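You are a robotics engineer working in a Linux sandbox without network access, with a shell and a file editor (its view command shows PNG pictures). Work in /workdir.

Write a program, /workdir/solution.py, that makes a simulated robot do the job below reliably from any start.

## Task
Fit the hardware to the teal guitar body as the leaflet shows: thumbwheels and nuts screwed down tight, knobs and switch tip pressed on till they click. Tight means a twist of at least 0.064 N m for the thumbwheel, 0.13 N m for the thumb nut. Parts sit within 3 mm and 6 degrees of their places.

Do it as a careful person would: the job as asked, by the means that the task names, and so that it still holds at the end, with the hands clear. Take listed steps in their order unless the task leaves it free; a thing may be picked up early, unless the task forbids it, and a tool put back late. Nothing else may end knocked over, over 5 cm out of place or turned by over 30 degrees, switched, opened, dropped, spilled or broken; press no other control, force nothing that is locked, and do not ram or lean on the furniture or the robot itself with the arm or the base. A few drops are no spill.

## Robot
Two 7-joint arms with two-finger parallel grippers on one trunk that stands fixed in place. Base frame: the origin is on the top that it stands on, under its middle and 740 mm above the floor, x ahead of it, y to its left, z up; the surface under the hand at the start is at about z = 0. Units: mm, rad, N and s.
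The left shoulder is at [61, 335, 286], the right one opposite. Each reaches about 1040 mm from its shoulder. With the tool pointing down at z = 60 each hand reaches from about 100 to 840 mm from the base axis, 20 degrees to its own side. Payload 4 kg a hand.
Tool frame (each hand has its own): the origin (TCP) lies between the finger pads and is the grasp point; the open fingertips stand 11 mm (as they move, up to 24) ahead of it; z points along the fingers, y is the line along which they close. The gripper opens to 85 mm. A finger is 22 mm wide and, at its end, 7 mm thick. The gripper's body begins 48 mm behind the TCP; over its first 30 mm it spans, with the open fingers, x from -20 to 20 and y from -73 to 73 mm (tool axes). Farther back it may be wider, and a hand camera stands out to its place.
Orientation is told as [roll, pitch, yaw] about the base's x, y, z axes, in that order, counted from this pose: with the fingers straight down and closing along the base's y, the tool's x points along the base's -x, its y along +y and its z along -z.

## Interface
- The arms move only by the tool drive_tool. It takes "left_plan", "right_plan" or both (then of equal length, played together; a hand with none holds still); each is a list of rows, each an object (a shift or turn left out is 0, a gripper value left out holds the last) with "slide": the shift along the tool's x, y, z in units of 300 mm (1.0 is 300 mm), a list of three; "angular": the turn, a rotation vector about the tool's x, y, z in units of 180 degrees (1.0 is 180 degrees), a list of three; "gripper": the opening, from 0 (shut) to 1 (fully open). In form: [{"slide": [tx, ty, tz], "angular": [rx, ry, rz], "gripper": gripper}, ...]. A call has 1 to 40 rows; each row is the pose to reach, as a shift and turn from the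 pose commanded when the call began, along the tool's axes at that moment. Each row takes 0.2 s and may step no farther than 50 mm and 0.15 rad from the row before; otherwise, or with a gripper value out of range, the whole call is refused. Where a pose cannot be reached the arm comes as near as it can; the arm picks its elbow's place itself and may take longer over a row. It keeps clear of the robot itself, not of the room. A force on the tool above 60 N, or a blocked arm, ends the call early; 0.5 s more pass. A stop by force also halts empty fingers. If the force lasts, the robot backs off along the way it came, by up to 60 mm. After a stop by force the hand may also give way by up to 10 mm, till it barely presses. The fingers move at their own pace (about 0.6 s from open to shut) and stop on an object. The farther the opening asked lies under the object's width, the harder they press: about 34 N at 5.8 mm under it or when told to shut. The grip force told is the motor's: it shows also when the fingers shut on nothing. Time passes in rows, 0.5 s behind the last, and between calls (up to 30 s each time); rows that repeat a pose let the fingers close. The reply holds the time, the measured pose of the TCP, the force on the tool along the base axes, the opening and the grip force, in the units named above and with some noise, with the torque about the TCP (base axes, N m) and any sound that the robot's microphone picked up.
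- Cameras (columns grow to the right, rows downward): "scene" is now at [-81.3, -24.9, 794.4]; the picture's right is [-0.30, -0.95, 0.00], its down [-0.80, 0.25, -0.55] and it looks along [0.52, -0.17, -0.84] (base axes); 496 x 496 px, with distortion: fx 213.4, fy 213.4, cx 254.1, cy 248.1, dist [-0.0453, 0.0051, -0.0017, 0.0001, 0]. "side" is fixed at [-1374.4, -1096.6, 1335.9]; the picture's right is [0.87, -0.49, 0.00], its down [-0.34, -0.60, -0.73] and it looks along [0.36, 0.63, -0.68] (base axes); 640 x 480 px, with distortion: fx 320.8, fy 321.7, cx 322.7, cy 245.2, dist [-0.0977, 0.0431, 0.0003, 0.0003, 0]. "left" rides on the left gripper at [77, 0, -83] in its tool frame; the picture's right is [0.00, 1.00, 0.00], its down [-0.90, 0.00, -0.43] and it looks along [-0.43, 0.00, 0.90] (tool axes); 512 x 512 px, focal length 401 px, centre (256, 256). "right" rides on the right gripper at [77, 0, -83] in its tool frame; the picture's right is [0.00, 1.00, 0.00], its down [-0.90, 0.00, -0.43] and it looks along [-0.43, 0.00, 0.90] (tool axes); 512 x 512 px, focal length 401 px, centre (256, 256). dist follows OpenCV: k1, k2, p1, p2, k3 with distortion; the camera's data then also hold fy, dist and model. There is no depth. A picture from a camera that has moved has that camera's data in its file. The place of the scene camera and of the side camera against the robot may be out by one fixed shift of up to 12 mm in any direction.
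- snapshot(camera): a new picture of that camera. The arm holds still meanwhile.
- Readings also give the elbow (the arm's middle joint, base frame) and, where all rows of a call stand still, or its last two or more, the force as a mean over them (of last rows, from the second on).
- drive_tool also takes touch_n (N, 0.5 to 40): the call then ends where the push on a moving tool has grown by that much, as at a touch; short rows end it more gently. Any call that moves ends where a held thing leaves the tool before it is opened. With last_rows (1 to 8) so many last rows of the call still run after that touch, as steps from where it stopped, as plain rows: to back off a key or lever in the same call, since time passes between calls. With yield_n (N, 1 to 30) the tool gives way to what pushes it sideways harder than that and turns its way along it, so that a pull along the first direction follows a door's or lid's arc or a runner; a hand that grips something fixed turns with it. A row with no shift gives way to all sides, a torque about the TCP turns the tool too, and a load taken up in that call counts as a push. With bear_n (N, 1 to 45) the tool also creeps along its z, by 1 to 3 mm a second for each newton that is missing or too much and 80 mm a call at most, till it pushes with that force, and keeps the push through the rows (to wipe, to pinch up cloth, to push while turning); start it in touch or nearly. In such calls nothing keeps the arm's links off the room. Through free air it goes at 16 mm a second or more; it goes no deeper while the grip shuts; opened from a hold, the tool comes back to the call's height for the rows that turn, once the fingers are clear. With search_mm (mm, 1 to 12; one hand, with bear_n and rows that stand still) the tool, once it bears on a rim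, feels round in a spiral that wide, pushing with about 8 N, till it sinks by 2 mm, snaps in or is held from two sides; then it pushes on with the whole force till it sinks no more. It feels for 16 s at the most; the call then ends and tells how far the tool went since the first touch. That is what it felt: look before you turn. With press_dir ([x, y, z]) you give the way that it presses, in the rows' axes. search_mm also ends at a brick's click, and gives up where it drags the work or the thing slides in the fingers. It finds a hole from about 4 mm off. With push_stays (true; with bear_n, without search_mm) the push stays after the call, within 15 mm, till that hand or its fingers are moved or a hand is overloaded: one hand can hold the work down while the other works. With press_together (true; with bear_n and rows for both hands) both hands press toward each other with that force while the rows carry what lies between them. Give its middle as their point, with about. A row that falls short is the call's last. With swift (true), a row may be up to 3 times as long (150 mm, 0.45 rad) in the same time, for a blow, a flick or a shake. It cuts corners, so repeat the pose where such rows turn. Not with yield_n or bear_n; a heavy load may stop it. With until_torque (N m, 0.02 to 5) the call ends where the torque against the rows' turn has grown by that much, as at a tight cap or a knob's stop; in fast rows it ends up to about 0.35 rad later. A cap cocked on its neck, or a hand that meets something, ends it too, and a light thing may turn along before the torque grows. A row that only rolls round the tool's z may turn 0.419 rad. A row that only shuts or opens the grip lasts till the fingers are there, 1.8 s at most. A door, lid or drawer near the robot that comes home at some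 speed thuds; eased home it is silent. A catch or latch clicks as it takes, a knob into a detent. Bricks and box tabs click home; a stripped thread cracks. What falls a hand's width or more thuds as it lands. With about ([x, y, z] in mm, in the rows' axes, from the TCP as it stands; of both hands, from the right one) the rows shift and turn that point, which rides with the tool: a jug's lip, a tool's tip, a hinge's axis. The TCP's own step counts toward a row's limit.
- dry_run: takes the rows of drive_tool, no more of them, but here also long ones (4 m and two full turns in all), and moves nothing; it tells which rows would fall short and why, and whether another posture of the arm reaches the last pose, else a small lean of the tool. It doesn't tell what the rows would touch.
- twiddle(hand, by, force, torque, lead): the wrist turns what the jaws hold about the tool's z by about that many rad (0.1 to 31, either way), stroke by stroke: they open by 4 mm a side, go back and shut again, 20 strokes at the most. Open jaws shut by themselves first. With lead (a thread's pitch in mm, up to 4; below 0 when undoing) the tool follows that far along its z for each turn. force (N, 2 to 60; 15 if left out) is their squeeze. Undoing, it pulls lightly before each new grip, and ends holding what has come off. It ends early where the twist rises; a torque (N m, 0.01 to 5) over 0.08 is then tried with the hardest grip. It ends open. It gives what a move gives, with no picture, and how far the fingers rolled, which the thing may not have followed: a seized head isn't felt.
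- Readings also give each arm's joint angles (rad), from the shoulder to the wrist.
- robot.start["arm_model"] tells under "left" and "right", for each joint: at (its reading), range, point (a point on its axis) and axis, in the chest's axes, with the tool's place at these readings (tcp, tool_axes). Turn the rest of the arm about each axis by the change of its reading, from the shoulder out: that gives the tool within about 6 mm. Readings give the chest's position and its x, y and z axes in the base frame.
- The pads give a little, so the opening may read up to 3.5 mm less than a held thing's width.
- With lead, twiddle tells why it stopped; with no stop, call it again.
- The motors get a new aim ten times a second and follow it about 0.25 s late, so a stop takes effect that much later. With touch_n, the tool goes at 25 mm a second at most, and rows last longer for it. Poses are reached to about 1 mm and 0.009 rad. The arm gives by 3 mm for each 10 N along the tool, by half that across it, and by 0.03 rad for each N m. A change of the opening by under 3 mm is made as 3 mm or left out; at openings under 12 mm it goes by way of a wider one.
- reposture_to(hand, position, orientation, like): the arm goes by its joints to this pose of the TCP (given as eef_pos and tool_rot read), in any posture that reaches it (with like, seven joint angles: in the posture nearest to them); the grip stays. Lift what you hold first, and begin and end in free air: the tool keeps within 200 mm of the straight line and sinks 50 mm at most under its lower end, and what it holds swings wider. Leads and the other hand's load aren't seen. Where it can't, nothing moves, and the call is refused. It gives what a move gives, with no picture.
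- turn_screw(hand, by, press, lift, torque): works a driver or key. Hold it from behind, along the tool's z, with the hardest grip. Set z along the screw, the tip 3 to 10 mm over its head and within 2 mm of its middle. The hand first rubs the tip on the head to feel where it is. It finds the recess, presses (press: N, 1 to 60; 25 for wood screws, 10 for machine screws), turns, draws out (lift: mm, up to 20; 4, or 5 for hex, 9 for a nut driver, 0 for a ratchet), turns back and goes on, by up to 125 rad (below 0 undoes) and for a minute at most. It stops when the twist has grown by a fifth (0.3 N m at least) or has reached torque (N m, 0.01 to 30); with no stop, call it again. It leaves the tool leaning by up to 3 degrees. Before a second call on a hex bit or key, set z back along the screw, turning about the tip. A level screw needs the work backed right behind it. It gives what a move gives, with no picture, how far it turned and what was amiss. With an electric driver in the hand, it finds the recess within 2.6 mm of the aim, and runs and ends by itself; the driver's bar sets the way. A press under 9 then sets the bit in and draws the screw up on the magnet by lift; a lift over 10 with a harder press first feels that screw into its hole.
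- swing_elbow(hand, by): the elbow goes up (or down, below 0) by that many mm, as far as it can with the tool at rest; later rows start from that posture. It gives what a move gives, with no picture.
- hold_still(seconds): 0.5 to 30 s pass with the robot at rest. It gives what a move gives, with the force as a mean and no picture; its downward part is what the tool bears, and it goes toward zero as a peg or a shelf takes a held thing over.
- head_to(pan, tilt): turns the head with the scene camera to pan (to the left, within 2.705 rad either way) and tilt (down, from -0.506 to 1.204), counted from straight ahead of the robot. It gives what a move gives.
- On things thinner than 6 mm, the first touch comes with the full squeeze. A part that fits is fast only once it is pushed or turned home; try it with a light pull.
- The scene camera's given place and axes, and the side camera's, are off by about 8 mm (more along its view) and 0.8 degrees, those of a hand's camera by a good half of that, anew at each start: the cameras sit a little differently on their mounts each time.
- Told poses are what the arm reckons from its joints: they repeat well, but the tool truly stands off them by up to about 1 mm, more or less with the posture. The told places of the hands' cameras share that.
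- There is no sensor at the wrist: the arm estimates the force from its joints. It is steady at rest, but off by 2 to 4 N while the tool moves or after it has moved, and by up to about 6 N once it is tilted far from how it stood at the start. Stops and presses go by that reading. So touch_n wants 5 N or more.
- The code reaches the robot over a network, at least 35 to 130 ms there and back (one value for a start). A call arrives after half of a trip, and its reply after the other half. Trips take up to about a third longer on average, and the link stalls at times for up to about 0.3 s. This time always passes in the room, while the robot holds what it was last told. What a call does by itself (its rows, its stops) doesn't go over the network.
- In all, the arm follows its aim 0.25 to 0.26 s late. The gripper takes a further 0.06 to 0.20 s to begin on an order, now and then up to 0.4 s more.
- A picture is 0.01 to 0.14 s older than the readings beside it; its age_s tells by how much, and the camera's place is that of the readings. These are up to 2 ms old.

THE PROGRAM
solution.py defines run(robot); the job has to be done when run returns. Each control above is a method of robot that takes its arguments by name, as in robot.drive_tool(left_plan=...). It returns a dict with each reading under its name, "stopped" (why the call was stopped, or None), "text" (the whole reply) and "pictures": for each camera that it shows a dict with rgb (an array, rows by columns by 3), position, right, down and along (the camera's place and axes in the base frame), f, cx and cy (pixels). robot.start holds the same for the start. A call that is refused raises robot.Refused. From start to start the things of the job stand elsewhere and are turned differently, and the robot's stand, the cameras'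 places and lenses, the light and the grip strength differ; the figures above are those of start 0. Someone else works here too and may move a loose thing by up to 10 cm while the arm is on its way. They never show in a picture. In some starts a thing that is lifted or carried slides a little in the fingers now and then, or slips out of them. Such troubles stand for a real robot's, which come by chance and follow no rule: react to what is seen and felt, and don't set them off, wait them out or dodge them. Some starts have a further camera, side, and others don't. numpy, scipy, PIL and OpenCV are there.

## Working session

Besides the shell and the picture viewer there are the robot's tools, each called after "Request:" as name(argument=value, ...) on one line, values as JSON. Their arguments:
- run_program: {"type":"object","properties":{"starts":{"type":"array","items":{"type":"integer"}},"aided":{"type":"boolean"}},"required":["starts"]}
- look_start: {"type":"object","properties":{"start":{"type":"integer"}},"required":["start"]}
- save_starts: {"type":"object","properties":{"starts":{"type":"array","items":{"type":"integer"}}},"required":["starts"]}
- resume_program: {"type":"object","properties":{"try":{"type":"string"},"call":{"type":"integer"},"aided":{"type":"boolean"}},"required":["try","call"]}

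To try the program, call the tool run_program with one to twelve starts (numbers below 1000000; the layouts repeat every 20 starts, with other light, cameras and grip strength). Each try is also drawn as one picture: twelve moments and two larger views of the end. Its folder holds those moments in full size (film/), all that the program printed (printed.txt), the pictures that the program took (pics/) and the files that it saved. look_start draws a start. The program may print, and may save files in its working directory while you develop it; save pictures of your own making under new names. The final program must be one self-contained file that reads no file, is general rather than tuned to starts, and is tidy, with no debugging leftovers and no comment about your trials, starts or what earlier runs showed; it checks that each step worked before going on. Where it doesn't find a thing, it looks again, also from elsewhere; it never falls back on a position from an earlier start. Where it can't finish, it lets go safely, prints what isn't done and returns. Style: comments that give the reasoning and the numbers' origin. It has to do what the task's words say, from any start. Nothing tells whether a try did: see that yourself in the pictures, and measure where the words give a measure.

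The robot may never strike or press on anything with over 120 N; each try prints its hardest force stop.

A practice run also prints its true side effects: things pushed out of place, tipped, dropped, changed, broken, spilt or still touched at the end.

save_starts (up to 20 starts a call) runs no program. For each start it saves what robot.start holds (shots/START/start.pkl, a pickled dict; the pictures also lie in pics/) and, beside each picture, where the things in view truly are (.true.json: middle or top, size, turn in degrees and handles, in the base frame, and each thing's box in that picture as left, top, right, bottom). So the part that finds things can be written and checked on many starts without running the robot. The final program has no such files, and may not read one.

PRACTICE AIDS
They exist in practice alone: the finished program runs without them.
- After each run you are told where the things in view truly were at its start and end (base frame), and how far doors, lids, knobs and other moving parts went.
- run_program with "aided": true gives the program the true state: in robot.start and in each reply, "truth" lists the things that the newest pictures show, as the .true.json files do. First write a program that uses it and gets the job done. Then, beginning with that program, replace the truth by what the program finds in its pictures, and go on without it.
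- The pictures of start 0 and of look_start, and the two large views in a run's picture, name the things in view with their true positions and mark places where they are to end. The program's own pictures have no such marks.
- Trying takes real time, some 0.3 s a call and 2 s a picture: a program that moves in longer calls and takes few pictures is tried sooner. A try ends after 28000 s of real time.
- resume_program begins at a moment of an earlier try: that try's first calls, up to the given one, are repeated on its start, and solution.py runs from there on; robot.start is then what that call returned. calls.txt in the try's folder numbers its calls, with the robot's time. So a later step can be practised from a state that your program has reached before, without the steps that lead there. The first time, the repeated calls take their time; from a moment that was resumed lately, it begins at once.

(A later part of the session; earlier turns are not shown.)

```bash
cd /workdir; cat src/f_body.py src/g_parts.py
```

```text
# ---------------------------------------------------------------- the guitar body

# The body's frame: the origin is the middle of the bridge pickup's cavity on the top face, x points
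# to the neck. All sizes were measured in the hand cameras' pictures.
MAT_TOP, BODY_TOP = 2.0, 46.0
OUTLINE = np.array([
    (-187, 0), (-182, 55), (-165, 98), (-135, 132), (-100, 148), (-70, 151), (-35, 141), (5, 119), (35, 107),
    (65, 105), (110, 114), (160, 125), (190, 117), (212, 88), (205, 70), (188, 50), (190, 27), (190, -30),
    (160, -35), (146, -50), (155, -68), (178, -82), (182, -98), (165, -112), (120, -112), (65, -105),
    (30, -111), (-10, -132), (-45, -148), (-80, -152), (-120, -141), (-160, -106), (-181, -58)], float)
CAVITIES = [box(39.3, 71.2), box(39.3, 71.2, 97)]
NECK_POCKET = box(50, 53.7, 153.1)
POCKET_EDGES = rim(NECK_POCKET, 0)[rim(NECK_POCKET, 0).points[:, 0] < 175]     # it is open towards the neck
RECESS_EDGES = rim(CAVITIES[0], 0) + rim(CAVITIES[1], 0) + POCKET_EDGES
POSTS, STUDS = [(-41, -37), (-41, 37)], [(-91, -41), (-91, 41)]
POTS = [(-13, -98), (-63, -116), (-113, -106), (-148, -68)]
PINS, SWITCH = [(52, -72), (112, -75)], (152, 84)
# What stands on the body, as (polygon, foot, top). Shafts show 0.5 mm thinner than they are.
FITTINGS = [(circle(diameter, *at, corners=16), low, high) for places, diameter, low, high in (
    (POSTS, 12, 0, 2), (POSTS, 4.5, 2, 19.5), (STUDS, 5.5, 0, 30), (POTS, 5.3, 2, 13.5),
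    (PINS, 12, 0, 6), (PINS, 3.5, 6, 13.5), ([SWITCH], 11, 0, 6), ([SWITCH], 3, 6, 20)) for at in places]
FITTINGS += [(circle(11, corners=6)[::-1, ::-1] + at, 0, 2) for at in POTS]
LANDMARKS = join([RECESS_EDGES, *(solid(*fitting) for fitting in FITTINGS)])


def wood_to_teal(steps):
    return steps @ [-1.0, 1.0, 1.0]


def spot_body(view, grid, yaws):
    """Match the outline to the picture's teal. Returns the score (about 1 for the body) and the pose."""
    pixels = view.project(grid.at(BODY_TOP))
    red, green, blue = np.moveaxis(view.colours(pixels), -1, 0)
    teal = (green > 1.15 * red + 3) & (blue > 1.03 * red)
    # The varnish mirrors the lamps, so white counts neither for nor against.
    glare = np.minimum(red, blue) > (np.median(green[teal]) if teal.any() else 255)
    evidence = (np.where(teal, 1.0, np.where(glare, 0.0, -1.0)) * view.shows(pixels)).astype(np.float32)
    patch = Grid((-260, -260), (260 + grid.cell / 2,) * 2, grid.cell)
    border = np.ones((int(40 / grid.cell) | 1,) * 2)
    matches = []
    for yaw in yaws:
        outline, *recesses = [polygon @ turn_z(yaw)[:2, :2].T for polygon in [OUTLINE, NECK_POCKET] + CAVITIES]
        inside = patch.fill(outline)
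        template = (1.5 * inside - 0.5 * cv2.dilate(inside, border) - 4.0 * patch.fill(*recesses)) / inside.sum()
        scores = cv2.filter2D(evidence, -1, template.astype(np.float32), borderType=cv2.BORDER_CONSTANT)
        matches.append((scores.max(), upright([*grid.xy.reshape(-1, 2)[scores.argmax()], BODY_TOP], yaw)))
    return max(matches, key=lambda match: match[0])


def respot_body(view, body, reach):
    grid = Grid(body.p[:2] - 260 - reach, body.p[:2] + 260 + reach, 3)
    return spot_body(view, grid, body.yaw + np.radians(np.arange(-30, 31, 2)))


def calibrate(views, body):
    """Fit the camera's mount and the body's pose to the recesses' edges, seen from all round.

    Returns both, and the share of the edges that were found where the fit puts them."""
    def scene(x):
        edges = RECESS_EDGES.moved(nudged(body, x[6:]))
        return [(view.remount(x[:6]), edges) for view in views]

    spread = [6, 6, 8, 0.012, 0.012, 0.012, 10, 10, 3, 0, 0, 0.05]
    x, shown, found = fit_edges(scene, spread, (25, 25, 20, 16, 12, 8, 6, 4, 3, 2), wood_to_teal)
    scene(x)
    return x[:6], nudged(body, x[6:]), found.sum() / max(shown.sum(), 1)


def mat_colour(views, body):
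    """The mat is the dull, dark ground round the body."""
    around = body.apply(lifted(np.vstack([OUTLINE * 1.12, OUTLINE * 1.2]), MAT_TOP - BODY_TOP))
    colours = np.vstack([view.colours(view.project(around))[view.shows(view.project(around))] for view in views])
    dull = (colours.max(1) < 1.35 * colours.min(1)) & (colours[:, 1] < 140)
    if dull.sum() < 8:
        raise Trouble('the mat round the body is not in view')
    return np.median(colours[dull], 0)


# ---------------------------------------------------------------- the parts

# Bounds on View.tones (light, warm, lime). Steel mirrors the room, so its light varies most.
STEEL = (0.1, -0.15, -0.06), (1.6, 0.25, 0.06)
GOLD = (0.0, 0.7, 0.2), (1.6, 2.2, 0.7)
BLACK = (-1.3, -0.1, -0.05), (0.6, 0.28, 0.06)
MIXED = (-0.2, -0.15, -0.06), (1.6, 0.9, 0.25)      # steel with gold on it
WHITE = (0.7, -0.05, -0.04), (1.5, 0.2, 0.05)
CREAM = (0.6, 0.22, 0.04), (1.4, 0.55, 0.16)
ORANGE = (-0.4, 0.85, -0.15), (1.0, 2.4, 0.45)
MAT = (-0.9, -0.12, -0.04), (0.7, 0.11, 0.04)
WOOD = (-0.4, 0.4, 0.02), (1.0, 0.72, 0.12)


def within(tones, bounds):
    """1 inside the bounds, falling to 0 outside."""
    beyond = np.maximum(0, np.maximum(bounds[0] - tones, tones - bounds[1]))
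    return np.exp(-((beyond / [0.15, 0.08, 0.04]) ** 2).sum(-1))


class Posture:
    """One way for a part to lie: what shows from above, in a level frame under its middle."""

    def __init__(self, kind, polygons, height, period, offset=Pose()):
        self.kind, self.height, self.period = kind, height, period
        self.offset = offset        # the part's own frame
        self.edges = join(rim(polygon, height) for polygon in polygons)
        grid = Grid((-65, -65), (65, 65), 0.5)
        inside = grid.fill(polygons[0])
        self.face = grid.at(height)[cv2.erode(inside - grid.fill(*polygons[1:]), np.ones((5, 5))) > 0][::7]
        self.around = grid.at(0)[cv2.dilate(inside, np.ones((33, 33))) > cv2.dilate(inside, np.ones((29, 29)))][::23]


class Kind:
    """A sort of part. Its frame has the origin under its middle and, once fitted, the body's axes."""

    def __init__(self, name, paint, outline, height, period, seats, entry, low, holes=(), marks=(),
                 rest=0.0, rounding=0.0):
        self.name, self.paint, self.outline, self.height = name, paint, outline, height
        self.period = period        # the turn after which it looks the same; 0 for a round one
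        self.turns = np.array([turn_z(yaw) for yaw in np.arange(0, 6.28, period or math.pi / 12)])
        self.alike = [Pose(R=axes) for axes in self.turns]
        self.seats = [Pose(seat) for seat in seats]     # where it belongs, in the body's frame
        self.entry = entry          # how high over the body it first meets what it slides over or into
        self.low = low              # how far above its underside the fingertips end
        self.rest = rest            # how high above the table it is kept
        self.marks = np.array([[*mark.mean(0), height] for mark in marks])
        self.radius = np.linalg.norm(outline, axis=1).max()
        self.corners = np.vstack([lifted(outline, 0), lifted(outline, height)])
        self.blocks = [self.corners]    # its convex pieces
        self.edges = join([solid(outline, 0, height, rounding), *(rim(polygon, height) for polygon in [*holes, *marks])])
        self.proud = self.edges[self.edges.points[:, 2] + seats[0][2] > -0.1]     # what shows once it is fitted
        self.standing = Posture(self, [outline, *holes, *marks], height, period)
        self.lying = None
        if not period and not rest:
            self.lying = Posture(self, [box(height, 2 * self.radius)], self.radius, math.pi,
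                                 Pose((-height / 2, 0, self.radius), turn_y(math.pi / 2)))


def bores(diameter, *places):
    return [circle(diameter, *at, corners=12) for at in places or [(0, 0)]]


POLES = [circle(5, x, y, 8) for x in (-9, 9) for y in range(-25, 26, 10)]
SADDLES = [box(5.4, 8.6, 0, 10.4 * (k - 2.5)) for k in range(6)]
GUARD_OUTLINE = np.array([(-56, 2), (-40, -19), (30, -25), (54, -20), (43, 22), (-54, 22)], float)

WHEEL = Kind('thumbwheel', STEEL, circle(19), 8, 0, [(*at, 2) for at in POSTS], 20, 1.3, bores(5.2))
BRIDGE = Kind('bridge', MIXED, box(14, 88), 9, math.pi, [(-41, 0, 10)], 20, 1.5,
              bores(5.8, (0, -37), (0, 37)), SADDLES)
SPACER = Kind('spacer', BLACK, circle(16), 8, 0, [(*at, 0) for at in STUDS], 30, 1.6, bores(6.6))
TAILPIECE = Kind('tailpiece', STEEL, box(18, 102), 12, math.pi, [(-91, 0, 8)], 30, 2, bores(6.8, (0, -41), (0, 41)))
NUT = Kind('thumb nut', GOLD, circle(19), 12, 0, [(*at, 20) for at in STUDS], 30, 3, bores(6.2))
BLACK_PICKUP = Kind('bridge pickup', BLACK, box(38, 70), 22, math.pi, [(0, 0, -12)], 0, 13.5, marks=POLES, rounding=3)
SILVER_PICKUP = Kind('neck pickup', STEEL, box(38, 70), 22, math.pi, [(97, 0, -12)], 0, 13.5, marks=POLES, rounding=3)
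RING = Kind('pickup ring', CREAM, box(48, 92), 8, math.pi, [(0, 0, 0), (97, 0, 0)], 10, 1.6, [box(39.5, 71.7)])
RING.blocks = [np.vstack([lifted(wall, 0), lifted(wall, 8)]) for side in (-1, 1)
               for wall in (box(4.3, 92, 21.9 * side), box(48, 10.2, 0, 40.9 * side))]
GUARD = Kind('pickguard', WHITE, GUARD_OUTLINE, 3, 2 * math.pi, [(82, -72, 6)], 13.5, -1,
             bores(5.3, (-30, 0), (30, -3)), rest=12)
SWITCH_RING = Kind('switch ring', BLACK, circle(33), 3, 0, [(*SWITCH, 0)], 6, -0.7, [circle(13)], rest=12)
TIP = Kind('switch tip', ORANGE, circle(12), 16, 0, [(*SWITCH, 10)], 20, 4, rounding=1)
TONE_KNOB = Kind('tone knob', BLACK, circle(25), 16, 0, [(*at, 2) for at in POTS[2:]], 13.5, 3, rounding=1)
VOLUME_KNOB = Kind('volume knob', CREAM, circle(25), 16, 0, [(*at, 2) for at in POTS[:2]], 13.5, 3, rounding=1)
LEAFLET_ORDER = [WHEEL, BRIDGE, SPACER, TAILPIECE, NUT, BLACK_PICKUP, SILVER_PICKUP, RING, GUARD, SWITCH_RING,
                 TIP, TONE_KNOB, VOLUME_KNOB]


# The task asks for 0.064 and 0.13 N m; half as much again covers the noise of the wrist's reading.
TORQUES = {WHEEL: 0.1, NUT: 0.2}
THREADS = {WHEEL: 5.0, NUT: 6.0}    # how far above its seat a part meets its thread
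PITCH = 1.0
PRESSED_ON = (TIP, TONE_KNOB, VOLUME_KNOB)
PICKUPS = (BLACK_PICKUP, SILVER_PICKUP)


class Part:
    def __init__(self, kind, pose):
        self.kind, self.pose = kind, pose
        self.ends_known = False     # of a lying part: whether it has been seen which end has the hole
        self.fast = False           # whether it has been screwed tight or has clicked
        self.home = None            # once it is fitted: which of its kind's seats it has taken,
        self.seat = None            # and its measured pose in the body's frame

    @property
    def middle(self):
        return self.pose.apply(UP * self.kind.height / 2)

    @property
    def lies(self):
        return abs(self.pose.R[2, 2]) < 0.5

    @property
    def inverted(self):
        return self.pose.R[2, 2] <= -0.5

    @property
    def frame(self):
        """The level frame on the ground under it. If it lies, x points from its underside to its top."""
        if self.lies:
            return upright(self.middle - UP * self.kind.radius, math.atan2(self.pose.R[1, 2], self.pose.R[0, 2]))
        return upright(self.middle - UP * self.kind.height / 2, self.pose.yaw)

    def swap_ends(self):
        self.pose = self.pose @ Pose(UP * self.kind.height, turn_y(math.pi))

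    def prism(self):
        corners = self.pose.apply(self.kind.corners)
        if self.seat is not None:
            return Prism(hull(corners), corners[:, 2].max(), 0.7)
        return Prism(hull(corners), corners[:, 2].max() + 2, 2)

    def measure(self, views, edges, reach, rises):
        """Fit its edges to the pictures, up to reach to the side and by these rises from its pose.

        Returns the match. If that is poor the part may lie on something or lean, and that is tried too."""
        frame, radius = self.frame, self.kind.radius
        own, turns = frame.inverse() @ self.pose, bool(self.kind.period or self.lies)
        edges, yaws = edges.moved(own), span(2 * turns) * 1.2 / radius
        level, leaning = [1, 1, 1, 0, 0, 0.05 * turns], [1, 1, 1, 0.04, 0.04, 0.05 * turns]
        pose, match = locate(views, edges, frame, level, frame.R, span(reach), span(reach), rises, yaw=yaws)
        # A step of tilt moves the rim by 1.6 mm; a part caught on one edge leans by up to 0.4 rad.
        half_x, half_y = np.ptp(self.kind.outline, axis=0) / 2
        wider = [(level, dict(x=span(9, 1.5), y=span(9, 1.5), z=np.arange(-12, 28, 1.5), yaw=2 * yaws)),
                 (leaning, dict(x=span(3, 1.5), y=span(3, 1.5), z=span(7.5, 1.5),
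                                roll=span(min(8 / half_y, 0.4), 1.6 / half_y), pitch=span(min(8 / half_x, 0.4), 1.6 / half_x)))]
        for spread, ranges in wider:
            if match.mean() < 0.72:
                other, other_match = locate(views, edges, pose, spread, frame.R, **ranges)
                if other_match.mean() > match.mean() + 0.07:
                    log('      wider', pose.local(other.p), Rotation.from_matrix(other.R @ pose.R.T).as_rotvec(degrees=True), match, other_match)  # DEV
                    pose, match = other, other_match
        self.pose = pose @ own
        return match

    def shows_hole(self, view, z):
        """Whether its end at height z is darker in the middle. Light falls off towards the table, so the
        middle is compared with its two level sides."""
        across = unit(np.cross(self.pose.R[:, 2], UP)) if self.lies else self.pose.R[:, 0]
        along = np.cross(self.pose.R[:, 2], across)
        points = self.pose.apply(UP * z) + span(4, 0.5)[:, None, None] * across + span(1)[:, None] * along
        light = view.colours(view.project(points)).mean((1, 2))
        log('      hole', z, light.round())  # DEV
        return light[4:-4].min() < 0.8 * (light[:2].mean() + light[-2:].mean()) / 2
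```

```bash
cd /workdir; cat src/h_find.py src/i_grips.py
```

```text
# ---------------------------------------------------------------- the table and what stands on it

def ground_kinds(view, points):
    """For each point, whether the picture shows mat, wood or the teal body there."""
    pixels = view.project(points)
    tones = view.tones(sample(cv2.blur(view.rgb, (3, 3)), pixels))
    return np.array([within(tones, MAT) > 0.6, within(tones, WOOD) > 0.6, tones[..., 1] < -0.15]) & view.shows(pixels)


def shaped(mask, operation, size):
    """A morphological operation with a disc that is size cells wide."""
    disc = cv2.getStructuringElement(cv2.MORPH_ELLIPSE, (size, size))
    return cv2.morphologyEx(mask.astype(np.uint8), operation, disc) > 0


class Room:
    """The room above the table. Whatever a camera has looked through onto bare ground is free;
    the rest is taken as filled, up to a little over the leaflet's 265 mm."""
    CELL, LEVELS = 6, 47

    def __init__(self, views, body, prisms):
        self.grid = grid = Grid((-120, body.p[1] - 800), (900, body.p[1] + 800), self.CELL)
        ground = grid.at(MAT_TOP / 2)
        mat, wood, _ = np.sum([ground_kinds(view, ground) for view in views], 0)
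        shown = np.sum([view.shows(view.project(ground)) for view in views], 0)
        outline = body.apply(lifted(OUTLINE, 0))
        guitar = shaped(grid.fill(outline), cv2.MORPH_DILATE, 7)
        # Dark grey is mat only if it joins the ground round the body: shade looks just the same.
        pieces, _ = ndimage.label(shaped((2 * mat > shown) | guitar, cv2.MORPH_OPEN, 7))
        on_mat = (pieces == grid.lookup(pieces.astype(np.float32), body.p[None])[0]) & (2 * mat > shown)
        self.mat = cv2.boxPoints(cv2.minAreaRect(grid.xy[on_mat].astype(np.float32)))
        self.on_mat = grid.fill(self.mat)
        table = hull(np.vstack([grid.xy[shaped(wood > 0, cv2.MORPH_OPEN, 5)], self.mat]))
        self.wall = table[:, 0].max()
        clear, blocked = np.sum([self.carve(view, outline, prisms) for view in views], 0, np.uint8)
        levels = np.arange(self.LEVELS)[:, None, None] * self.CELL
        heights = np.where(clear > 0, levels, self.LEVELS * self.CELL).min(0)
        # Other kits stand beyond the mat's ends. Their glass valves let the ground show, but not their caps.
        along, ends = body.local(ground)[..., 0], body.local(lifted(self.mat, 0))[:, 0]
        beyond = (along < ends.min()) | (along > ends.max())
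        caps = (clear == 0) & (blocked > 1) & (np.roll(clear, -2, 0) > 0) & (levels < 120) & beyond
        heights = np.maximum(heights, (caps * (levels + self.CELL)).max(0))
        # The body, the parts and the robot's own feet, which stand before x = 130, have exact shapes instead.
        tall = (heights > 30) & (grid.fill(table) > 0) & (ground[..., 0] > 130) & (grid.fill(outline) == 0)
        tall = shaped(tall, cv2.MORPH_OPEN, 3)
        # Their wooden holder passes for table too, so they get a low, wide foot.
        foot = tall | shaped(tall, cv2.MORPH_DILATE, 5) & beyond
        self.heights = np.where(tall, heights, 30 * foot)
        free = self.heights[..., None] <= np.arange(self.LEVELS + 30) * self.CELL
        self.space = ndimage.distance_transform_edt(free) * self.CELL
        level = (self.on_mat == 1) & (mat > 0), (self.on_mat == 0) & (wood > 0) & (ground[..., 0] > 130)
        self.flat = sum(ndimage.distance_transform_edt(ndimage.binary_fill_holes(area) & ~foot & (self.on_mat == 1 - k))
                        for k, area in enumerate(level)) * self.CELL

    def bare(self, view, grid):
        mat, wood, _ = ground_kinds(view, grid.at(MAT_TOP / 2))
        return wood | mat & (grid.fill(self.mat) > 0)

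    def carve(self, view, outline, prisms):
        """For each level and cell, whether this camera looks past it at the ground, and whether at something else."""
        grid, eye = self.grid, view.camera.p
        fine = Grid(grid.low, grid.xy[-1, -1], 3)

        def cast(xy, z):
            return eye[:2] + (xy[..., :2] - eye[:2]) * eye[2] / max(eye[2] - z, 1)

        parts = fine.fill(*(hull(np.vstack([prism.polygon, cast(prism.polygon, prism.top)])) for prism in prisms))
        guitar = shaped(fine.fill(outline, cast(outline, BODY_TOP)), cv2.MORPH_DILATE, 5)
        shown = view.shows(view.project(fine.at(0)))
        strange = shown & ~(self.bare(view, fine) | guitar & ground_kinds(view, fine.at(0))[2])
        # Glass and print have gaps that pass for ground: specks go, then gaps are closed and a margin is added.
        strange = shaped(strange & ~shaped(parts, cv2.MORPH_DILATE, 5), cv2.MORPH_OPEN, 3)
        strange = shaped(shaped(strange, cv2.MORPH_CLOSE, 13), cv2.MORPH_DILATE, 3)
        verdict = (shaped(shown, cv2.MORPH_ERODE, 5) * (1 + strange)).astype(np.uint8)
        verdicts = np.array([sample(verdict, fine.pixels(cast(grid.xy, z)), cv2.INTER_NEAREST, cv2.BORDER_CONSTANT)
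                             * (z < eye[2] - 40) for z in range(0, self.LEVELS * self.CELL, self.CELL)])
        return verdicts == 1, verdicts == 2

    def floor(self, point):
        return MAT_TOP * float(self.grid.lookup(self.on_mat, np.array([point]))[0])

    def gaps(self, centres, radii):
        cells = (centres - [*self.grid.low, 0]) / self.CELL
        space = ndimage.map_coordinates(self.space, np.moveaxis(cells, -1, 0), order=1, mode='nearest')
        return np.minimum(space - self.CELL / 2, self.wall - centres[..., 0]) - radii


# ---------------------------------------------------------------- finding parts

def propose(field, grid, posture):
    """Where the edges in a field of directions run like the posture's, as (score, place, yaw)."""
    shrink = 2 if posture.kind.radius > 20 else 1
    field = cv2.resize(field, None, fx=1 / shrink, fy=1 / shrink, interpolation=cv2.INTER_AREA)
    (rows, columns, _), half = field.shape, math.ceil(60 / shrink)
    # The field's rows run along x, so an edge at the angle a to x has the doubled angle pi - 2a there.
    agreement = [np.pad(cv2.transform(field, 100 * np.array([[-math.cos(a), math.sin(a)]])).astype(np.int16), half)
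                 for a in np.arange(16) * math.pi / 8]
    yaws = np.arange(0, posture.period or 0.01, math.pi / (20 * shrink))
    sums = np.zeros((len(yaws), rows, columns), np.int16)
    for total, yaw in zip(sums, yaws):
        edges = posture.edges.moved(upright((0, 0, 0), yaw))
        bins = np.round(np.arctan2(edges.tangents[:, 1], edges.tangents[:, 0]) * 16 / math.pi).astype(int) % 16
        for direction, (i, j) in zip(bins, np.round(edges.points[:, :2] / shrink).astype(int) + half):
            total += agreement[direction][i:i + rows, j:j + columns]
    best = sums.max(0) / (100 * len(posture.edges.points))
    peaks = np.argwhere((best >= cv2.dilate(best, np.ones((9, 9)))) & (best > (0.3 if posture.period else 0.45)))
    return [(best[i, j], grid.low + shrink * np.array([i, j]) + (shrink - 1) / 2, yaws[sums[:, i, j].argmax()])
            for i, j in peaks]


def paint_fits(view, posture, frame):
    """0 to 1: whether the picture has the part's colours there."""
    kind = posture.kind
    colours = view.colours(view.project(frame.apply(posture.face)))
    tones = view.tones(np.median(colours, 0))
    fit = within(tones, kind.paint)
    # Under a lamp's glare gold turns as white as steel; such a picture tells little.
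    if np.median(colours[:, 1]) > 235 and kind.paint in (STEEL, GOLD):
        fit = max(fit, 0.8)
    if kind is TIP:
        # Orange is far redder than gold; their tones differ little where there is hardly any blue.
        fit *= tones[1] / 2 - tones[2] > 0.38
    if kind in PICKUPS:
        # Black shines too, so the poles decide: steel on the black one, gold on the silver one.
        lighter = view.tones(np.median(view.colours(view.project(frame.apply(kind.marks))), 0))[0] > tones[0] + 0.15
        fit = within(tones, (BLACK[0], STEEL[1])) * (lighter == (kind is BLACK_PICKUP))
    return float(fit)


def sightings(view, postures, room):
    """What may be parts in these postures, each given with its floor's height, as (score, posture, frame)."""
    grid, fields = view.footprint(), {}
    grounds = room.bare(view, grid).astype(np.uint8), ground_kinds(view, grid.at(BODY_TOP))[2].astype(np.uint8)
    for posture, foot in postures:
        bare = grounds[int(foot > BODY_TOP / 2)]
        z = 4 * round((foot + posture.height) / 4)
        if z not in fields:
            pixels = view.project(grid.at(z))
            # Wood grain stays under 2.5 levels a mm.
            fields[z] = directions(view.colours(pixels), 0.8, 2.5) * view.shows(pixels)[..., None]
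        for _, place, yaw in sorted(propose(fields[z], grid, posture), key=lambda p: -p[0])[:25]:
            frame = upright([*place, foot], yaw)
            # Parts lie on bare ground, unlike their pictures on the leaflet and the knobs of other things.
            free = min(1.0, grid.lookup(bare, frame.apply(posture.around)).mean() / 0.5)
            if free * paint_fits(view, posture, frame) > 0.4:
                frame, match = locate([view], posture.kind.edges.moved(posture.offset), frame,
                                      [1, 1, 0, 0, 0, 0.05 * bool(posture.period)])
                yield match[0] * free * paint_fits(view, posture, frame), posture, frame


def search(views, postures, room):
    """Join the sightings of several pictures to parts, as (score, part), the best first."""
    groups = []
    for number, view in enumerate(views):
        for score, posture, frame in sorted(sightings(view, postures, room), key=lambda s: -s[0]):
            group = next((g for g in groups if g[0] is posture and np.linalg.norm(g[1].p - frame.p) < 8), None)
            if group is None:
                groups.append([posture, frame, {number: score}])
            else:
                if score > max(group[2].values()):
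                    group[1] = frame
                group[2].setdefault(number, score)
    found = []
    for posture, frame, scores in groups:
        # A part may be hidden in the other pictures, but a second sighting makes it surer.
        first, second = sorted([*scores.values(), 0], reverse=True)[:2]
        found.append((0.75 * first + 0.25 * max(second, first / 2), Part(posture.kind, frame @ posture.offset)))
    return sorted(found, key=lambda item: -item[0])


def select(found, known, least=0.42):
    """Take as many parts of each kind as are missing, where nothing better lies already."""
    parts = list(known)
    for score, part in found:
        missing = len(part.kind.seats) > sum(other.kind is part.kind for other in parts)
        core = part.middle + 0.8 * (part.pose.apply(part.kind.corners) - part.middle)
        points = np.vstack([core, part.middle]) * [1, 1, 0]
        if score > least and missing and not any(other.prism().gaps(points, 0.01).min() < 0 for other in parts):
            parts.append(part)
    return parts[len(known):]


# ---------------------------------------------------------------- grips

SPARE = 10.0    # how much wider than a part the fingers open for it

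# Where the fingers may close on a part, in its frame: the camera's heading, the width between the pads,
# the place between them, and how far above its underside the fingertips end. The cost ranks the choices.
Hold = collections.namedtuple('Hold', 'cost heading width x y low')
Grip = collections.namedtuple('Grip', 'cost width tool')


def holds(kind):
    quarter = math.pi / 2
    if kind in (BRIDGE, TAILPIECE):
        return [Hold(abs(y) / 25, quarter, np.ptp(kind.outline[:, 0]), 0, y, kind.low) for y in (0, -18, 18)]
    if kind in PICKUPS:
        return [Hold(0, quarter, 38, 0, 0, kind.low), Hold(0.2, 0, 70, 0, 0, kind.low)]
    if kind is RING:
        # Beside the bridge there is no room for a finger, so a ring may also go by its 10 mm end wall,
        # with the inner finger above the pickup.
        return ([Hold(abs(y) / 25, quarter, 48, 0, y, kind.low) for y in (0, -20, 20)]
                + [Hold(0.6, 0, 10.2, 0, y, 4.5) for y in (-40.9, 40.9)])
    if kind is GUARD:
        # One pad lies flat on its straight edge, 22 mm from its origin.
        return [Hold(abs(x) / 25, heading, width, x, 22 - width / 2, kind.low)
                for heading in (0, math.pi) for x, width in ((0, 45.4), (-25, 43.2), (25, 47))]
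    return [Hold(0, 0, 2 * kind.outline[0, 0], 0, 0, kind.low)]


def tool_for(hold, lean, corner):
    """The tool's pose with the pads' lowest corner at the hold's height, this far along the heading."""
    axes = tool_axes(hold.heading, lean)
    lowest = turn_z(hold.heading)[:, 0] * corner + [hold.x, hold.y, hold.low]
    return Pose(lowest - axes @ [-math.copysign(PAD_HALF, lean), 0, tip_reach(hold.width)], axes)


def gripped(tool, part):
    """The part's pose in the tool's frame once the pads have set it square between them."""
    held = tool.inverse() @ part.pose
    closing = held.R[1]
    square = unit(closing * ([0, 0, 1] if abs(closing[2]) > 0.7 else [1, 1, 0]))
    middle = Pose(UP * part.kind.height / 2)
    return held @ middle @ Pose(R=turn(np.cross(square, closing))) @ middle.inverse()


def grips(part):
    """The ways to grip a part, in its level frame, the best first."""
    kind, found, choices = part.kind, [], holds(part.kind)
    # The fingertips reach 3 mm down a standing part, or half way; at a lying one 2 mm past its axis.
    highest = middle_highest = kind.height - min(3, kind.height / 2)
    if part.lies:
        highest, middle_highest = kind.radius - 2, kind.radius - 0.4
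        choices = [Hold(0, heading, width, 0, 0, max(1.3, kind.radius - 8))
                   for heading, width in zip(np.arange(4) * math.pi / 2, [choices[0].width, kind.height] * 2)]
    # Raised by 2.2 mm the fingertips clear the mat's edge beside a part on the bare table.
    for hold, rise in itertools.product(choices, (0, 2.2, 4)):
        hold = hold._replace(cost=hold.cost + rise / 4, low=hold.low + rise)
        if hold.low > highest:
            continue
        for lean in (0, 0.15, -0.15, 0.3, -0.3, 0.45, -0.45, 0.6):
            # A leaning pad reaches deepest at its corner, so the corner is brought to 6 mm from the middle.
            corner = -math.copysign(6 if lean else PAD_HALF, lean)
            if hold.low + 6 * math.tan(abs(lean)) <= middle_highest:
                found.append(Grip(hold.cost + 0.3 * bool(lean) + 2.5 * abs(lean), hold.width, tool_for(hold, lean, corner)))
        if part.lies and hold.heading == math.pi:
            # Taken at 62 degrees towards its hole, it stands on the hole when the hand leans 28 degrees
            # the other way. The pads cover 6.5 mm of its length and stay clear of the table both times.
            for lean in (1.08, 0.96, 0.84):
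                corner = 6.5 - kind.height / 2 - (kind.radius - hold.low) / math.tan(lean)
                found.append(Grip(hold.cost + 0.5 + 3 * (1.08 - lean), hold.width, tool_for(hold, lean, corner)))
    return sorted(found, key=lambda grip: grip.cost)
```

```bash
cd /workdir; cat src/j_bench.py
```

```text
# ---------------------------------------------------------------- getting about over the bench

HIGH = 305.0    # with the TCP this high the fingers pass over everything on the bench
# Places on the table to look at, in the body's frame: parts lie up to 520 mm along and 310 mm across from it.
SURVEY = [(-520, -90), (-520, 90), (-370, 230), (-370, 0), (-370, -230), (-170, -230), (-170, 0), (-170, 230),
          (40, -230), (260, -230), (260, 0), (260, 230), (440, 230), (440, 0), (440, -230)]
# Views for calibrating a camera: the wrist's roll, the lean, the distance, and the place on the body.
# Different rolls tell the camera's shift from the body's, different leans its tilt from its shift.
CALIBRATION = [(-1.9, 0, 200, 60, 25), (-1.3, 0.5, 230, 90, -25), (-0.6, -0.2, 180, 40, 0), (0, 0.5, 190, 30, 30),
               (0, 0.1, 160, 70, -30), (0.6, -0.2, 240, 60, 0), (1.3, 0.5, 200, 40, -25), (1.9, 0, 190, 80, 25)]

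Choice = collections.namedtuple('Choice', 'cost pose')
Move = collections.namedtuple('Move', 'cost arm part width pick target')
NO_CHOICE = Choice(math.inf, None)


def aimed(spot, heading, lean, distance=None):
    """The tool pose from which the hand's camera looks at spot; with no distance, from HIGH."""
    axes = tool_axes(heading, lean)
    along, offset = axes @ HAND_CAMERA.R[:, 2], axes @ HAND_CAMERA.p
    return Pose(spot - (distance or (spot[2] - offset[2] - HIGH) / along[2]) * along - offset, axes)


class Bench:
    """What is known of the bench, and how the arms get about over it."""

    def __init__(self, robot):
        self.robot = robot
        self.arms = [Arm(robot, 'left'), Arm(robot, 'right')]
        self.body = None
        self.room = None
        self.parts = []
        self.plank = []         # the rest on which the pickguard and the switch ring are kept
        self.overviews = []
        self.phantoms = []      # what looked like a part from afar but not from near, once for each time
        self.failures = []      # tool poses that did not work out

    # ---- obstacles

    def things(self, but=None):
        """All that has a known shape, as prisms."""
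        loads = [arm.load for arm in self.arms]
        shapes = [(OUTLINE, 0, 0)] + FITTINGS
        return ([Prism(self.body.apply(lifted(polygon, 0)), self.body.p[2] + top, 0.7) for polygon, _, top in shapes]
                + self.plank + [part.prism() for part in self.parts if part is not but and part not in loads])

    def obstacles(self, but=None):
        everywhere = box(4000, 4000)
        if self.room is not None:
            return ROBOT_FEET + MAST + self.things(but) + [self.room, Prism(everywhere, 0), Prism(self.room.mat, MAT_TOP, 8)]
        # Before the survey all is taken as filled up to the leaflet's height, and the wall as close behind it.
        wall = [] if self.body is None else [Prism(box(2000, 4000, self.body.p[0] + 1350), 2000)]
        return ROBOT_FEET + MAST + wall + [Prism(everywhere, 270)]

    def other(self, arm):
        return self.arms[arm is self.arms[0]]

    def idle_arm(self, arm):
        """The other arm as it will stand while this one works."""
        other = self.other(arm)
        return other.rods(other.parking(), other.elbow_for(other.parking())[1])

    @staticmethod
    def clearance(arm, poses, hand, obstacles, margin=0.0):
        centres, radii = arm.balls(poses, hand)
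        return np.min([obstacle.gaps(centres, radii + margin).min(1) for obstacle in obstacles], 0)

    # ---- travel

    def go(self, arm, goal, but=None):
        """Take the arm to goal by a free way, with the other arm parked."""
        if not self.other(arm).parked:
            self.park(self.other(arm))
        self.travel(arm, goal, but)

    def park(self, arm):
        for azimuth in (1.2, 1.0, 1.4):
            with contextlib.suppress(Trouble):
                self.travel(arm, arm.parking(azimuth))
                arm.parked = True
                return

    def travel(self, arm, goal, but=None):
        arm.raise_elbow()
        hand, other = arm.hand(), self.other(arm)
        obstacles = self.obstacles(but) + other.rods(other.pose, other.read('elbow'))
        # Up and down it may be as tight as at the ends; across, 7 mm are kept from everything if that can be.
        tight = min(0, self.clearance(arm, [arm.aim, goal], hand, obstacles).min()) - 0.5
        for margin in (7, 1):
            refusals = 0
            for up, across, down in arm.routes(goal):
                in_place = across[0].gap(across[-1]) < (2, 0.02)
                if (refusals < 12 and (in_place or self.clearance(arm, across, hand, obstacles, margin).min() > 0)
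                        and self.clearance(arm, up + down, hand, obstacles).min() > tight):
                    rows = paced(up) + paced(across) + paced(down)
                    if arm.can_follow(rows):
                        arm.parked = False
                        stopped = arm.drive(rows)
                        if stopped:
                            raise Trouble(f'the {arm.name} arm was stopped on its way: {stopped}')
                        return
                    refusals += 1
        self.failures.append(goal)
        log('   no way', arm.name, goal.p)  # DEV
        raise Trouble(f'the {arm.name} arm has no free way to {goal.p.round()}')

    # ---- looking round

    def look_from(self, arm, choices):
        """A picture from the best of these poses that the arm gets to, in a list; none if there is no such pose."""
        choices = [Choice(cost + arm.strain(pose), pose) for cost, pose in choices if arm.strain(pose) < math.inf]
        if choices:
            gaps = self.clearance(arm, [pose for _, pose in choices], arm.hand(), self.obstacles() + self.idle_arm(arm), 9)
            ranked = sorted((cost + max(0, 1 - gap / AMPLE), k) for k, ((cost, _), gap) in enumerate(zip(choices, gaps)) if gap > 0)
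            for _, k in ranked[:3]:
                with contextlib.suppress(Trouble):
                    self.go(arm, choices[k].pose)
                    return [arm.look()]
        log('   no view')  # DEV
        return []

    def overview(self, arm, spot):
        """Look at a place from high up, as straight down as the arm allows."""
        if arm.load is None and arm.width < FULL_OPEN - 3 and arm.aim.p[2] > 150:
            arm.grip(FULL_OPEN)
        roll = arm.polar(arm.aim)[5]
        poses = [(lean, aimed(spot, heading, lean)) for heading in np.arange(16) * math.pi / 8
                 for lean in (-0.3, -0.15, 0, 0.2, 0.45, 0.65, 0.85)]
        return self.look_from(arm, [Choice(2 * abs(lean - CAMERA_TILT) + 0.2 * abs(arm.polar(pose)[5] - roll), pose)
                                    for lean, pose in poses])

    def nearer_arm(self, spot):
        return min(self.arms, key=lambda arm: np.linalg.norm(spot - arm.shoulder))

    def survey_spots(self):
        return [self.body.apply([u, v, -BODY_TOP]) for u, v in SURVEY]

    def find_body(self):
        """Find the body with the head's camera; failing that, with the arms out of the way and the head turned."""
        grid, yaws = Grid((0, -800), (800, 800), 5), np.radians(np.arange(-180, 180, 4))
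        score, body = spot_body(View(self.robot.start['pictures']['scene']), grid, yaws)
        for pan in (0, -0.6, 0.6):
            if score > 0.6:
                break
            for arm in self.arms:
                self.park(arm)
            self.robot.head_to(pan=pan, tilt=1.0)
            picture = self.robot.snapshot(camera='scene')['pictures']['scene']
            score, body = max((score, body), spot_body(View(picture), grid, yaws), key=lambda match: match[0])
        if score < 0.4:
            raise Trouble('the teal body is not in view')
        self.body = body

    def refind_body(self, arm):
        """Look at the whole body from above, in case it has been moved. Returns the pictures."""
        views = self.overview(arm, self.body.p)
        for view in views:
            score, body = respot_body(view, self.body, 130)
            log('body from above', score, body.p, body.yaw)  # DEV
            if score > 0.45:
                self.set_body(body)
        return views

    def set_body(self, body):
        self.body = body
        for part in self.parts:
            if part.seat is not None:
                part.pose = body @ part.seat

    def calibrate(self, arm):
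        for _ in range(3):
            views = []
            for roll, best_lean, distance, u, v in CALIBRATION:
                poses = [(lean, aimed(self.body.apply([u, v, 0]), heading, lean, distance))
                         for heading in np.arange(24) * math.pi / 12 for lean in (-0.2, 0, 0.25, 0.5)]
                views += self.look_from(arm, [Choice(2 * abs(arm.polar(pose)[5] - roll) + 2 * abs(lean - best_lean), pose)
                                              for lean, pose in poses])
            if len(views) > 3:
                mount, body, share = calibrate(views, self.body)
                log('calibrated', arm.name, mount[:3], np.degrees(mount[3:]), body.p, np.degrees(body.yaw), share, len(views))  # DEV
                if share > 0.75:
                    arm.mount = mount
                    self.set_body(body)
                    return
            self.refind_body(arm)
        raise Trouble(f'the {arm.name} camera does not show the recesses of the body where they should be')

    def survey(self):
        """Map the bench from high up, calibrate both hand cameras on the body, and find the parts."""
        self.find_body()
        seen = {}
        for arm in self.arms:
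            seen[arm] = self.refind_body(arm)
            spots = [spot for spot in self.survey_spots() if self.nearer_arm(spot) is arm]
            for spot in spots[::-arm.side]:
                seen[arm] += self.overview(arm, spot)
            arm.grey = mat_colour(seen[arm], self.body)
            for view in seen[arm]:
                view.grey = arm.grey
            self.overviews += seen[arm]
        self.map_room()
        for arm in self.arms[::-1]:
            self.calibrate(arm)
            for view in seen[arm]:
                view.remount(arm.mount)
        self.take_stock(self.overviews, LEAFLET_ORDER)
        self.map_room()
        log_state(self)  # DEV

    def map_room(self):
        self.room = Room(self.overviews, self.body, [part.prism() for part in self.parts] + self.plank)

    def look_round(self, part):
        """Room that no camera has looked through counts as filled, so more pictures may open a way to a part."""
        for by in ((0, 0, 0), (50, 0, 0), (0, 50, 0), (-50, 0, 0), (0, -50, 0)):
            self.overviews += self.overview(self.nearer_arm(part.middle), part.middle + by)
        self.map_room()

    def take_stock(self, views, kinds, fallen=False):
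        """Add the missing parts of these kinds that the pictures show. A fallen one may also be on the body."""
        postures = [(kind.standing, 1 + kind.rest) for kind in kinds] + [(TIP.lying, 1)] * (TIP in kinds)
        if fallen:
            postures += [(posture, floor) for kind in kinds for posture in (kind.standing, kind.lying)
                         for floor in (1, self.body.p[2]) if posture and (posture, floor) not in postures]
        found = []
        for score, part in search(views, postures, self.room):
            # Parts are on the table, which begins under the robot, and hardly on or in other things.
            if -30 < part.middle[0] < self.room.wall and self.doubts(part) < 2:
                crowded = min(thing.gaps(part.middle[None], 0.0)[0] for thing in ROBOT_FEET + [self.room]) < 0
                found.append((score * (0.7 if crowded and fallen else 1), part))
        found.sort(key=lambda item: -item[0])
        for part in select(found, self.parts):
            self.ground(part)
            self.parts.append(part)
            log('found', part.kind.name, part.middle, round(part.frame.yaw, 2), 'lies' * int(part.lies), [round(s, 2) for s, p in found if p is part])  # DEV
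        kept = [part.pose.apply(lifted(box(100, 24) if part.kind is GUARD else circle(24), 0))
                for part in self.parts if part.kind.rest and 8 < part.pose.p[2] < 20]
        if kept and any(kind.rest for kind in kinds):
            self.plank = [Prism(hull(np.vstack(kept)), self.room.floor(kept[0].mean(0)) + GUARD.rest, 0.5)]

    def doubts(self, part):
        """How often this part has been looked for in vain at its place."""
        return sum(other.kind is part.kind and np.linalg.norm(other.middle - part.middle) < 10 for other in self.phantoms)

    def ground(self, part):
        """Planning goes by the floors' true heights, so the few mm that pictures are off are taken out."""
        floor, foot = self.room.floor(part.middle), part.frame.p[2]
        for level in (floor, floor + part.kind.rest):
            if abs(level - foot) < 4:
                part.pose = part.pose.shifted(UP * (level - foot))
                break

    def seek(self, kind, near=None):
        """Look for a missing part round the place where it last was, and then all over the bench."""
        count, views = len(self.parts), []
        rounds = [] if near is None else [[near], [near + by for by in ((90, 0, 0), (0, 110, 0), (-90, 0, 0), (0, -110, 0))]]
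        spots = sorted(self.survey_spots() + [self.body.p], key=lambda spot: self.nearer_arm(spot).parked)
        for places in rounds + [spots[k:k + 4] for k in range(0, len(spots), 4)]:
            for spot in places:
                views += self.overview(self.nearer_arm(spot), spot * [1, 1, 0])
            self.take_stock(views[-6:], [kind], True)
            if len(self.parts) > count:
                return
        self.phantoms.clear()
        raise Trouble(f'no {kind.name} is to be seen on the bench')

    # ---- choosing grips

    def easiest(self, arm, poses, hand, obstacles):
        """Of these tool poses, the one that is best reached straight from above."""
        strains = [max(arm.strain(pose), arm.strain(pose.shifted(50 * UP))) for pose in poses]
        choices = [Choice(strain, pose) for strain, pose in zip(strains, poses) if strain < math.inf]
        if not choices:
            return NO_CHOICE
        columns = [pose.shifted(rise * UP) for _, pose in choices for rise in (0, 15, 40, 75)]
        gaps = self.clearance(arm, columns, hand, obstacles + self.idle_arm(arm)).reshape(-1, 4).min(1)
        rated = [Choice(strain + 2 * max(0, 1 - gap / AMPLE) ** 2 + self.bad_luck(pose), pose)
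                 for (strain, pose), gap in zip(choices, gaps) if gap > 0]
        return min(rated, key=lambda choice: choice.cost, default=NO_CHOICE)

    def handiest(self, poses, hand, obstacles):
        """The arm that gets best to one of these poses, and that pose. Changing arms takes time."""
        choices = {arm: self.easiest(arm, poses, hand, obstacles) for arm in self.arms}
        arm = min(choices, key=lambda arm: choices[arm].cost + 0.3 * arm.parked)
        if choices[arm].pose is None:
            raise Trouble(f'neither hand gets to {poses[0].p.round()}')
        return arm, choices[arm].pose

    def bad_luck(self, pose):
        """What has failed once is tried in another way if there is one."""
        return sum(1.5 for failure in self.failures
                   if np.linalg.norm((failure.p - pose.p)[:2]) < 15 and failure.gap(pose)[1] < 0.35)

    @staticmethod
    def releases(kind, held, target):
        """The tool poses that put a part held like this at target, with the hand on top and the fingers level."""
        _, across, along = (target.R[2] @ kind.turns @ held.R.T).T
        return [target @ Pose(R=axes) @ held.inverse() for axes in kind.turns[(abs(across) < 0.15) & (along < -0.44)]]

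    def placing(self, arm, kind, held, width, target, obstacles):
        """The tool pose at which to let go. It may be a little high where the fingers have no room."""
        # On the body a part has to be 2.5 mm into its guide before it is let go.
        guided = kind.entry - self.body.local(target.p)[2] - 2.5
        best, poses = NO_CHOICE, self.releases(kind, held, target)
        for drop in (0, 2.2, 4, 5.6, 6.8):
            if drop <= guided and 0.15 * drop < best.cost:
                cost, pose = self.easiest(arm, [pose.shifted(drop * UP) for pose in poses],
                                          hand_balls(width, SPARE), obstacles)
                best = min(best, Choice(cost + 0.15 * drop, pose), key=lambda choice: choice.cost)
        return best

    def moves(self, part, targets):
        """For each of the targets that the part can be taken to in one grip, the easiest way to do so."""
        obstacles, options, frame = self.obstacles(part), grips(part), part.frame
        turns = [frame] if part.lies else [frame @ alike for alike in part.kind.alike]
        nominal = [(frame @ grip.tool).inverse() @ part.pose for grip in options]

        @functools.cache
        def picking(k, arm):
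            poses = [turned @ options[k].tool for turned in turns]
            return self.easiest(arm, poses, hand_balls(options[k].width, SPARE), obstacles)

        for target in targets:
            best = Move(math.inf, None, part, 0, None, target)
            for (k, grip), arm in itertools.product(enumerate(options), self.arms):
                cost = grip.cost + 0.3 * arm.parked
                if (cost < best.cost and self.releases(part.kind, nominal[k], target)
                        and cost + picking(k, arm).cost < best.cost):
                    picking_cost, pick = picking(k, arm)
                    cost += picking_cost + self.placing(arm, part.kind, gripped(pick, part), grip.width, target, obstacles).cost
                    if cost < best.cost:
                        best = Move(cost, arm, part, grip.width, pick, target)
            if best.arm:
                yield best

    def free_spots(self, part, near):
        """Level, roomy places on the table for this part, the handiest first and 60 mm apart."""
        room, radius = self.room, part.kind.radius
        points = room.grid.at(0)[::2, ::2][room.flat[::2, ::2] > radius + 8]
        gaps = np.min([thing.gaps(points, radius + 20) for thing in self.things(part) + ROBOT_FEET + [room]], 0)
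        spots = []
        for k in np.argsort(np.linalg.norm((points - near)[:, :2], axis=1) - 6 * np.minimum(gaps, 30)):
            if gaps[k] > 0 and len(spots) < 30 and all(np.linalg.norm(points[k] - spot) > 60 for spot in spots):
                spots.append(points[k] + UP * room.floor(points[k]))
        return spots

    def next_move(self, part, seat):
        """Straight to its seat if one grip does it; else to a place on the table from which one does."""
        kind, target = part.kind, self.body @ seat
        if not part.lies and not part.inverted:
            for move in self.moves(part, [target]):
                return move
        spots = self.free_spots(part, part.middle if part.lies or part.inverted else (part.middle + target.p) / 2)
        if not part.inverted:
            yaws = np.arange(0, kind.period or 0.1, math.pi / 4)
            for move in self.moves(part, [upright(spot, yaw) for spot in spots for yaw in yaws]):
                if any(self.moves(Part(kind, move.target), [target])):
                    return move
        if part.lies or part.inverted:
            # It cannot be stood up in one grip, so it is first laid down with its hole where a hand can lean towards.
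            own = part.frame.inverse() @ part.pose if part.lies else kind.lying.offset
            laid = [Part(kind, upright(spot, yaw) @ own) for spot in spots[:12] for yaw in np.arange(8) * math.pi / 4]
            ranked = sorted((onward.cost + k / 100, k) for k, other in enumerate(laid)
                            for onward in self.moves(other, [other.frame]))
            return next(self.moves(part, [laid[k].pose for _, k in ranked[:20]]), None)
        return None
```

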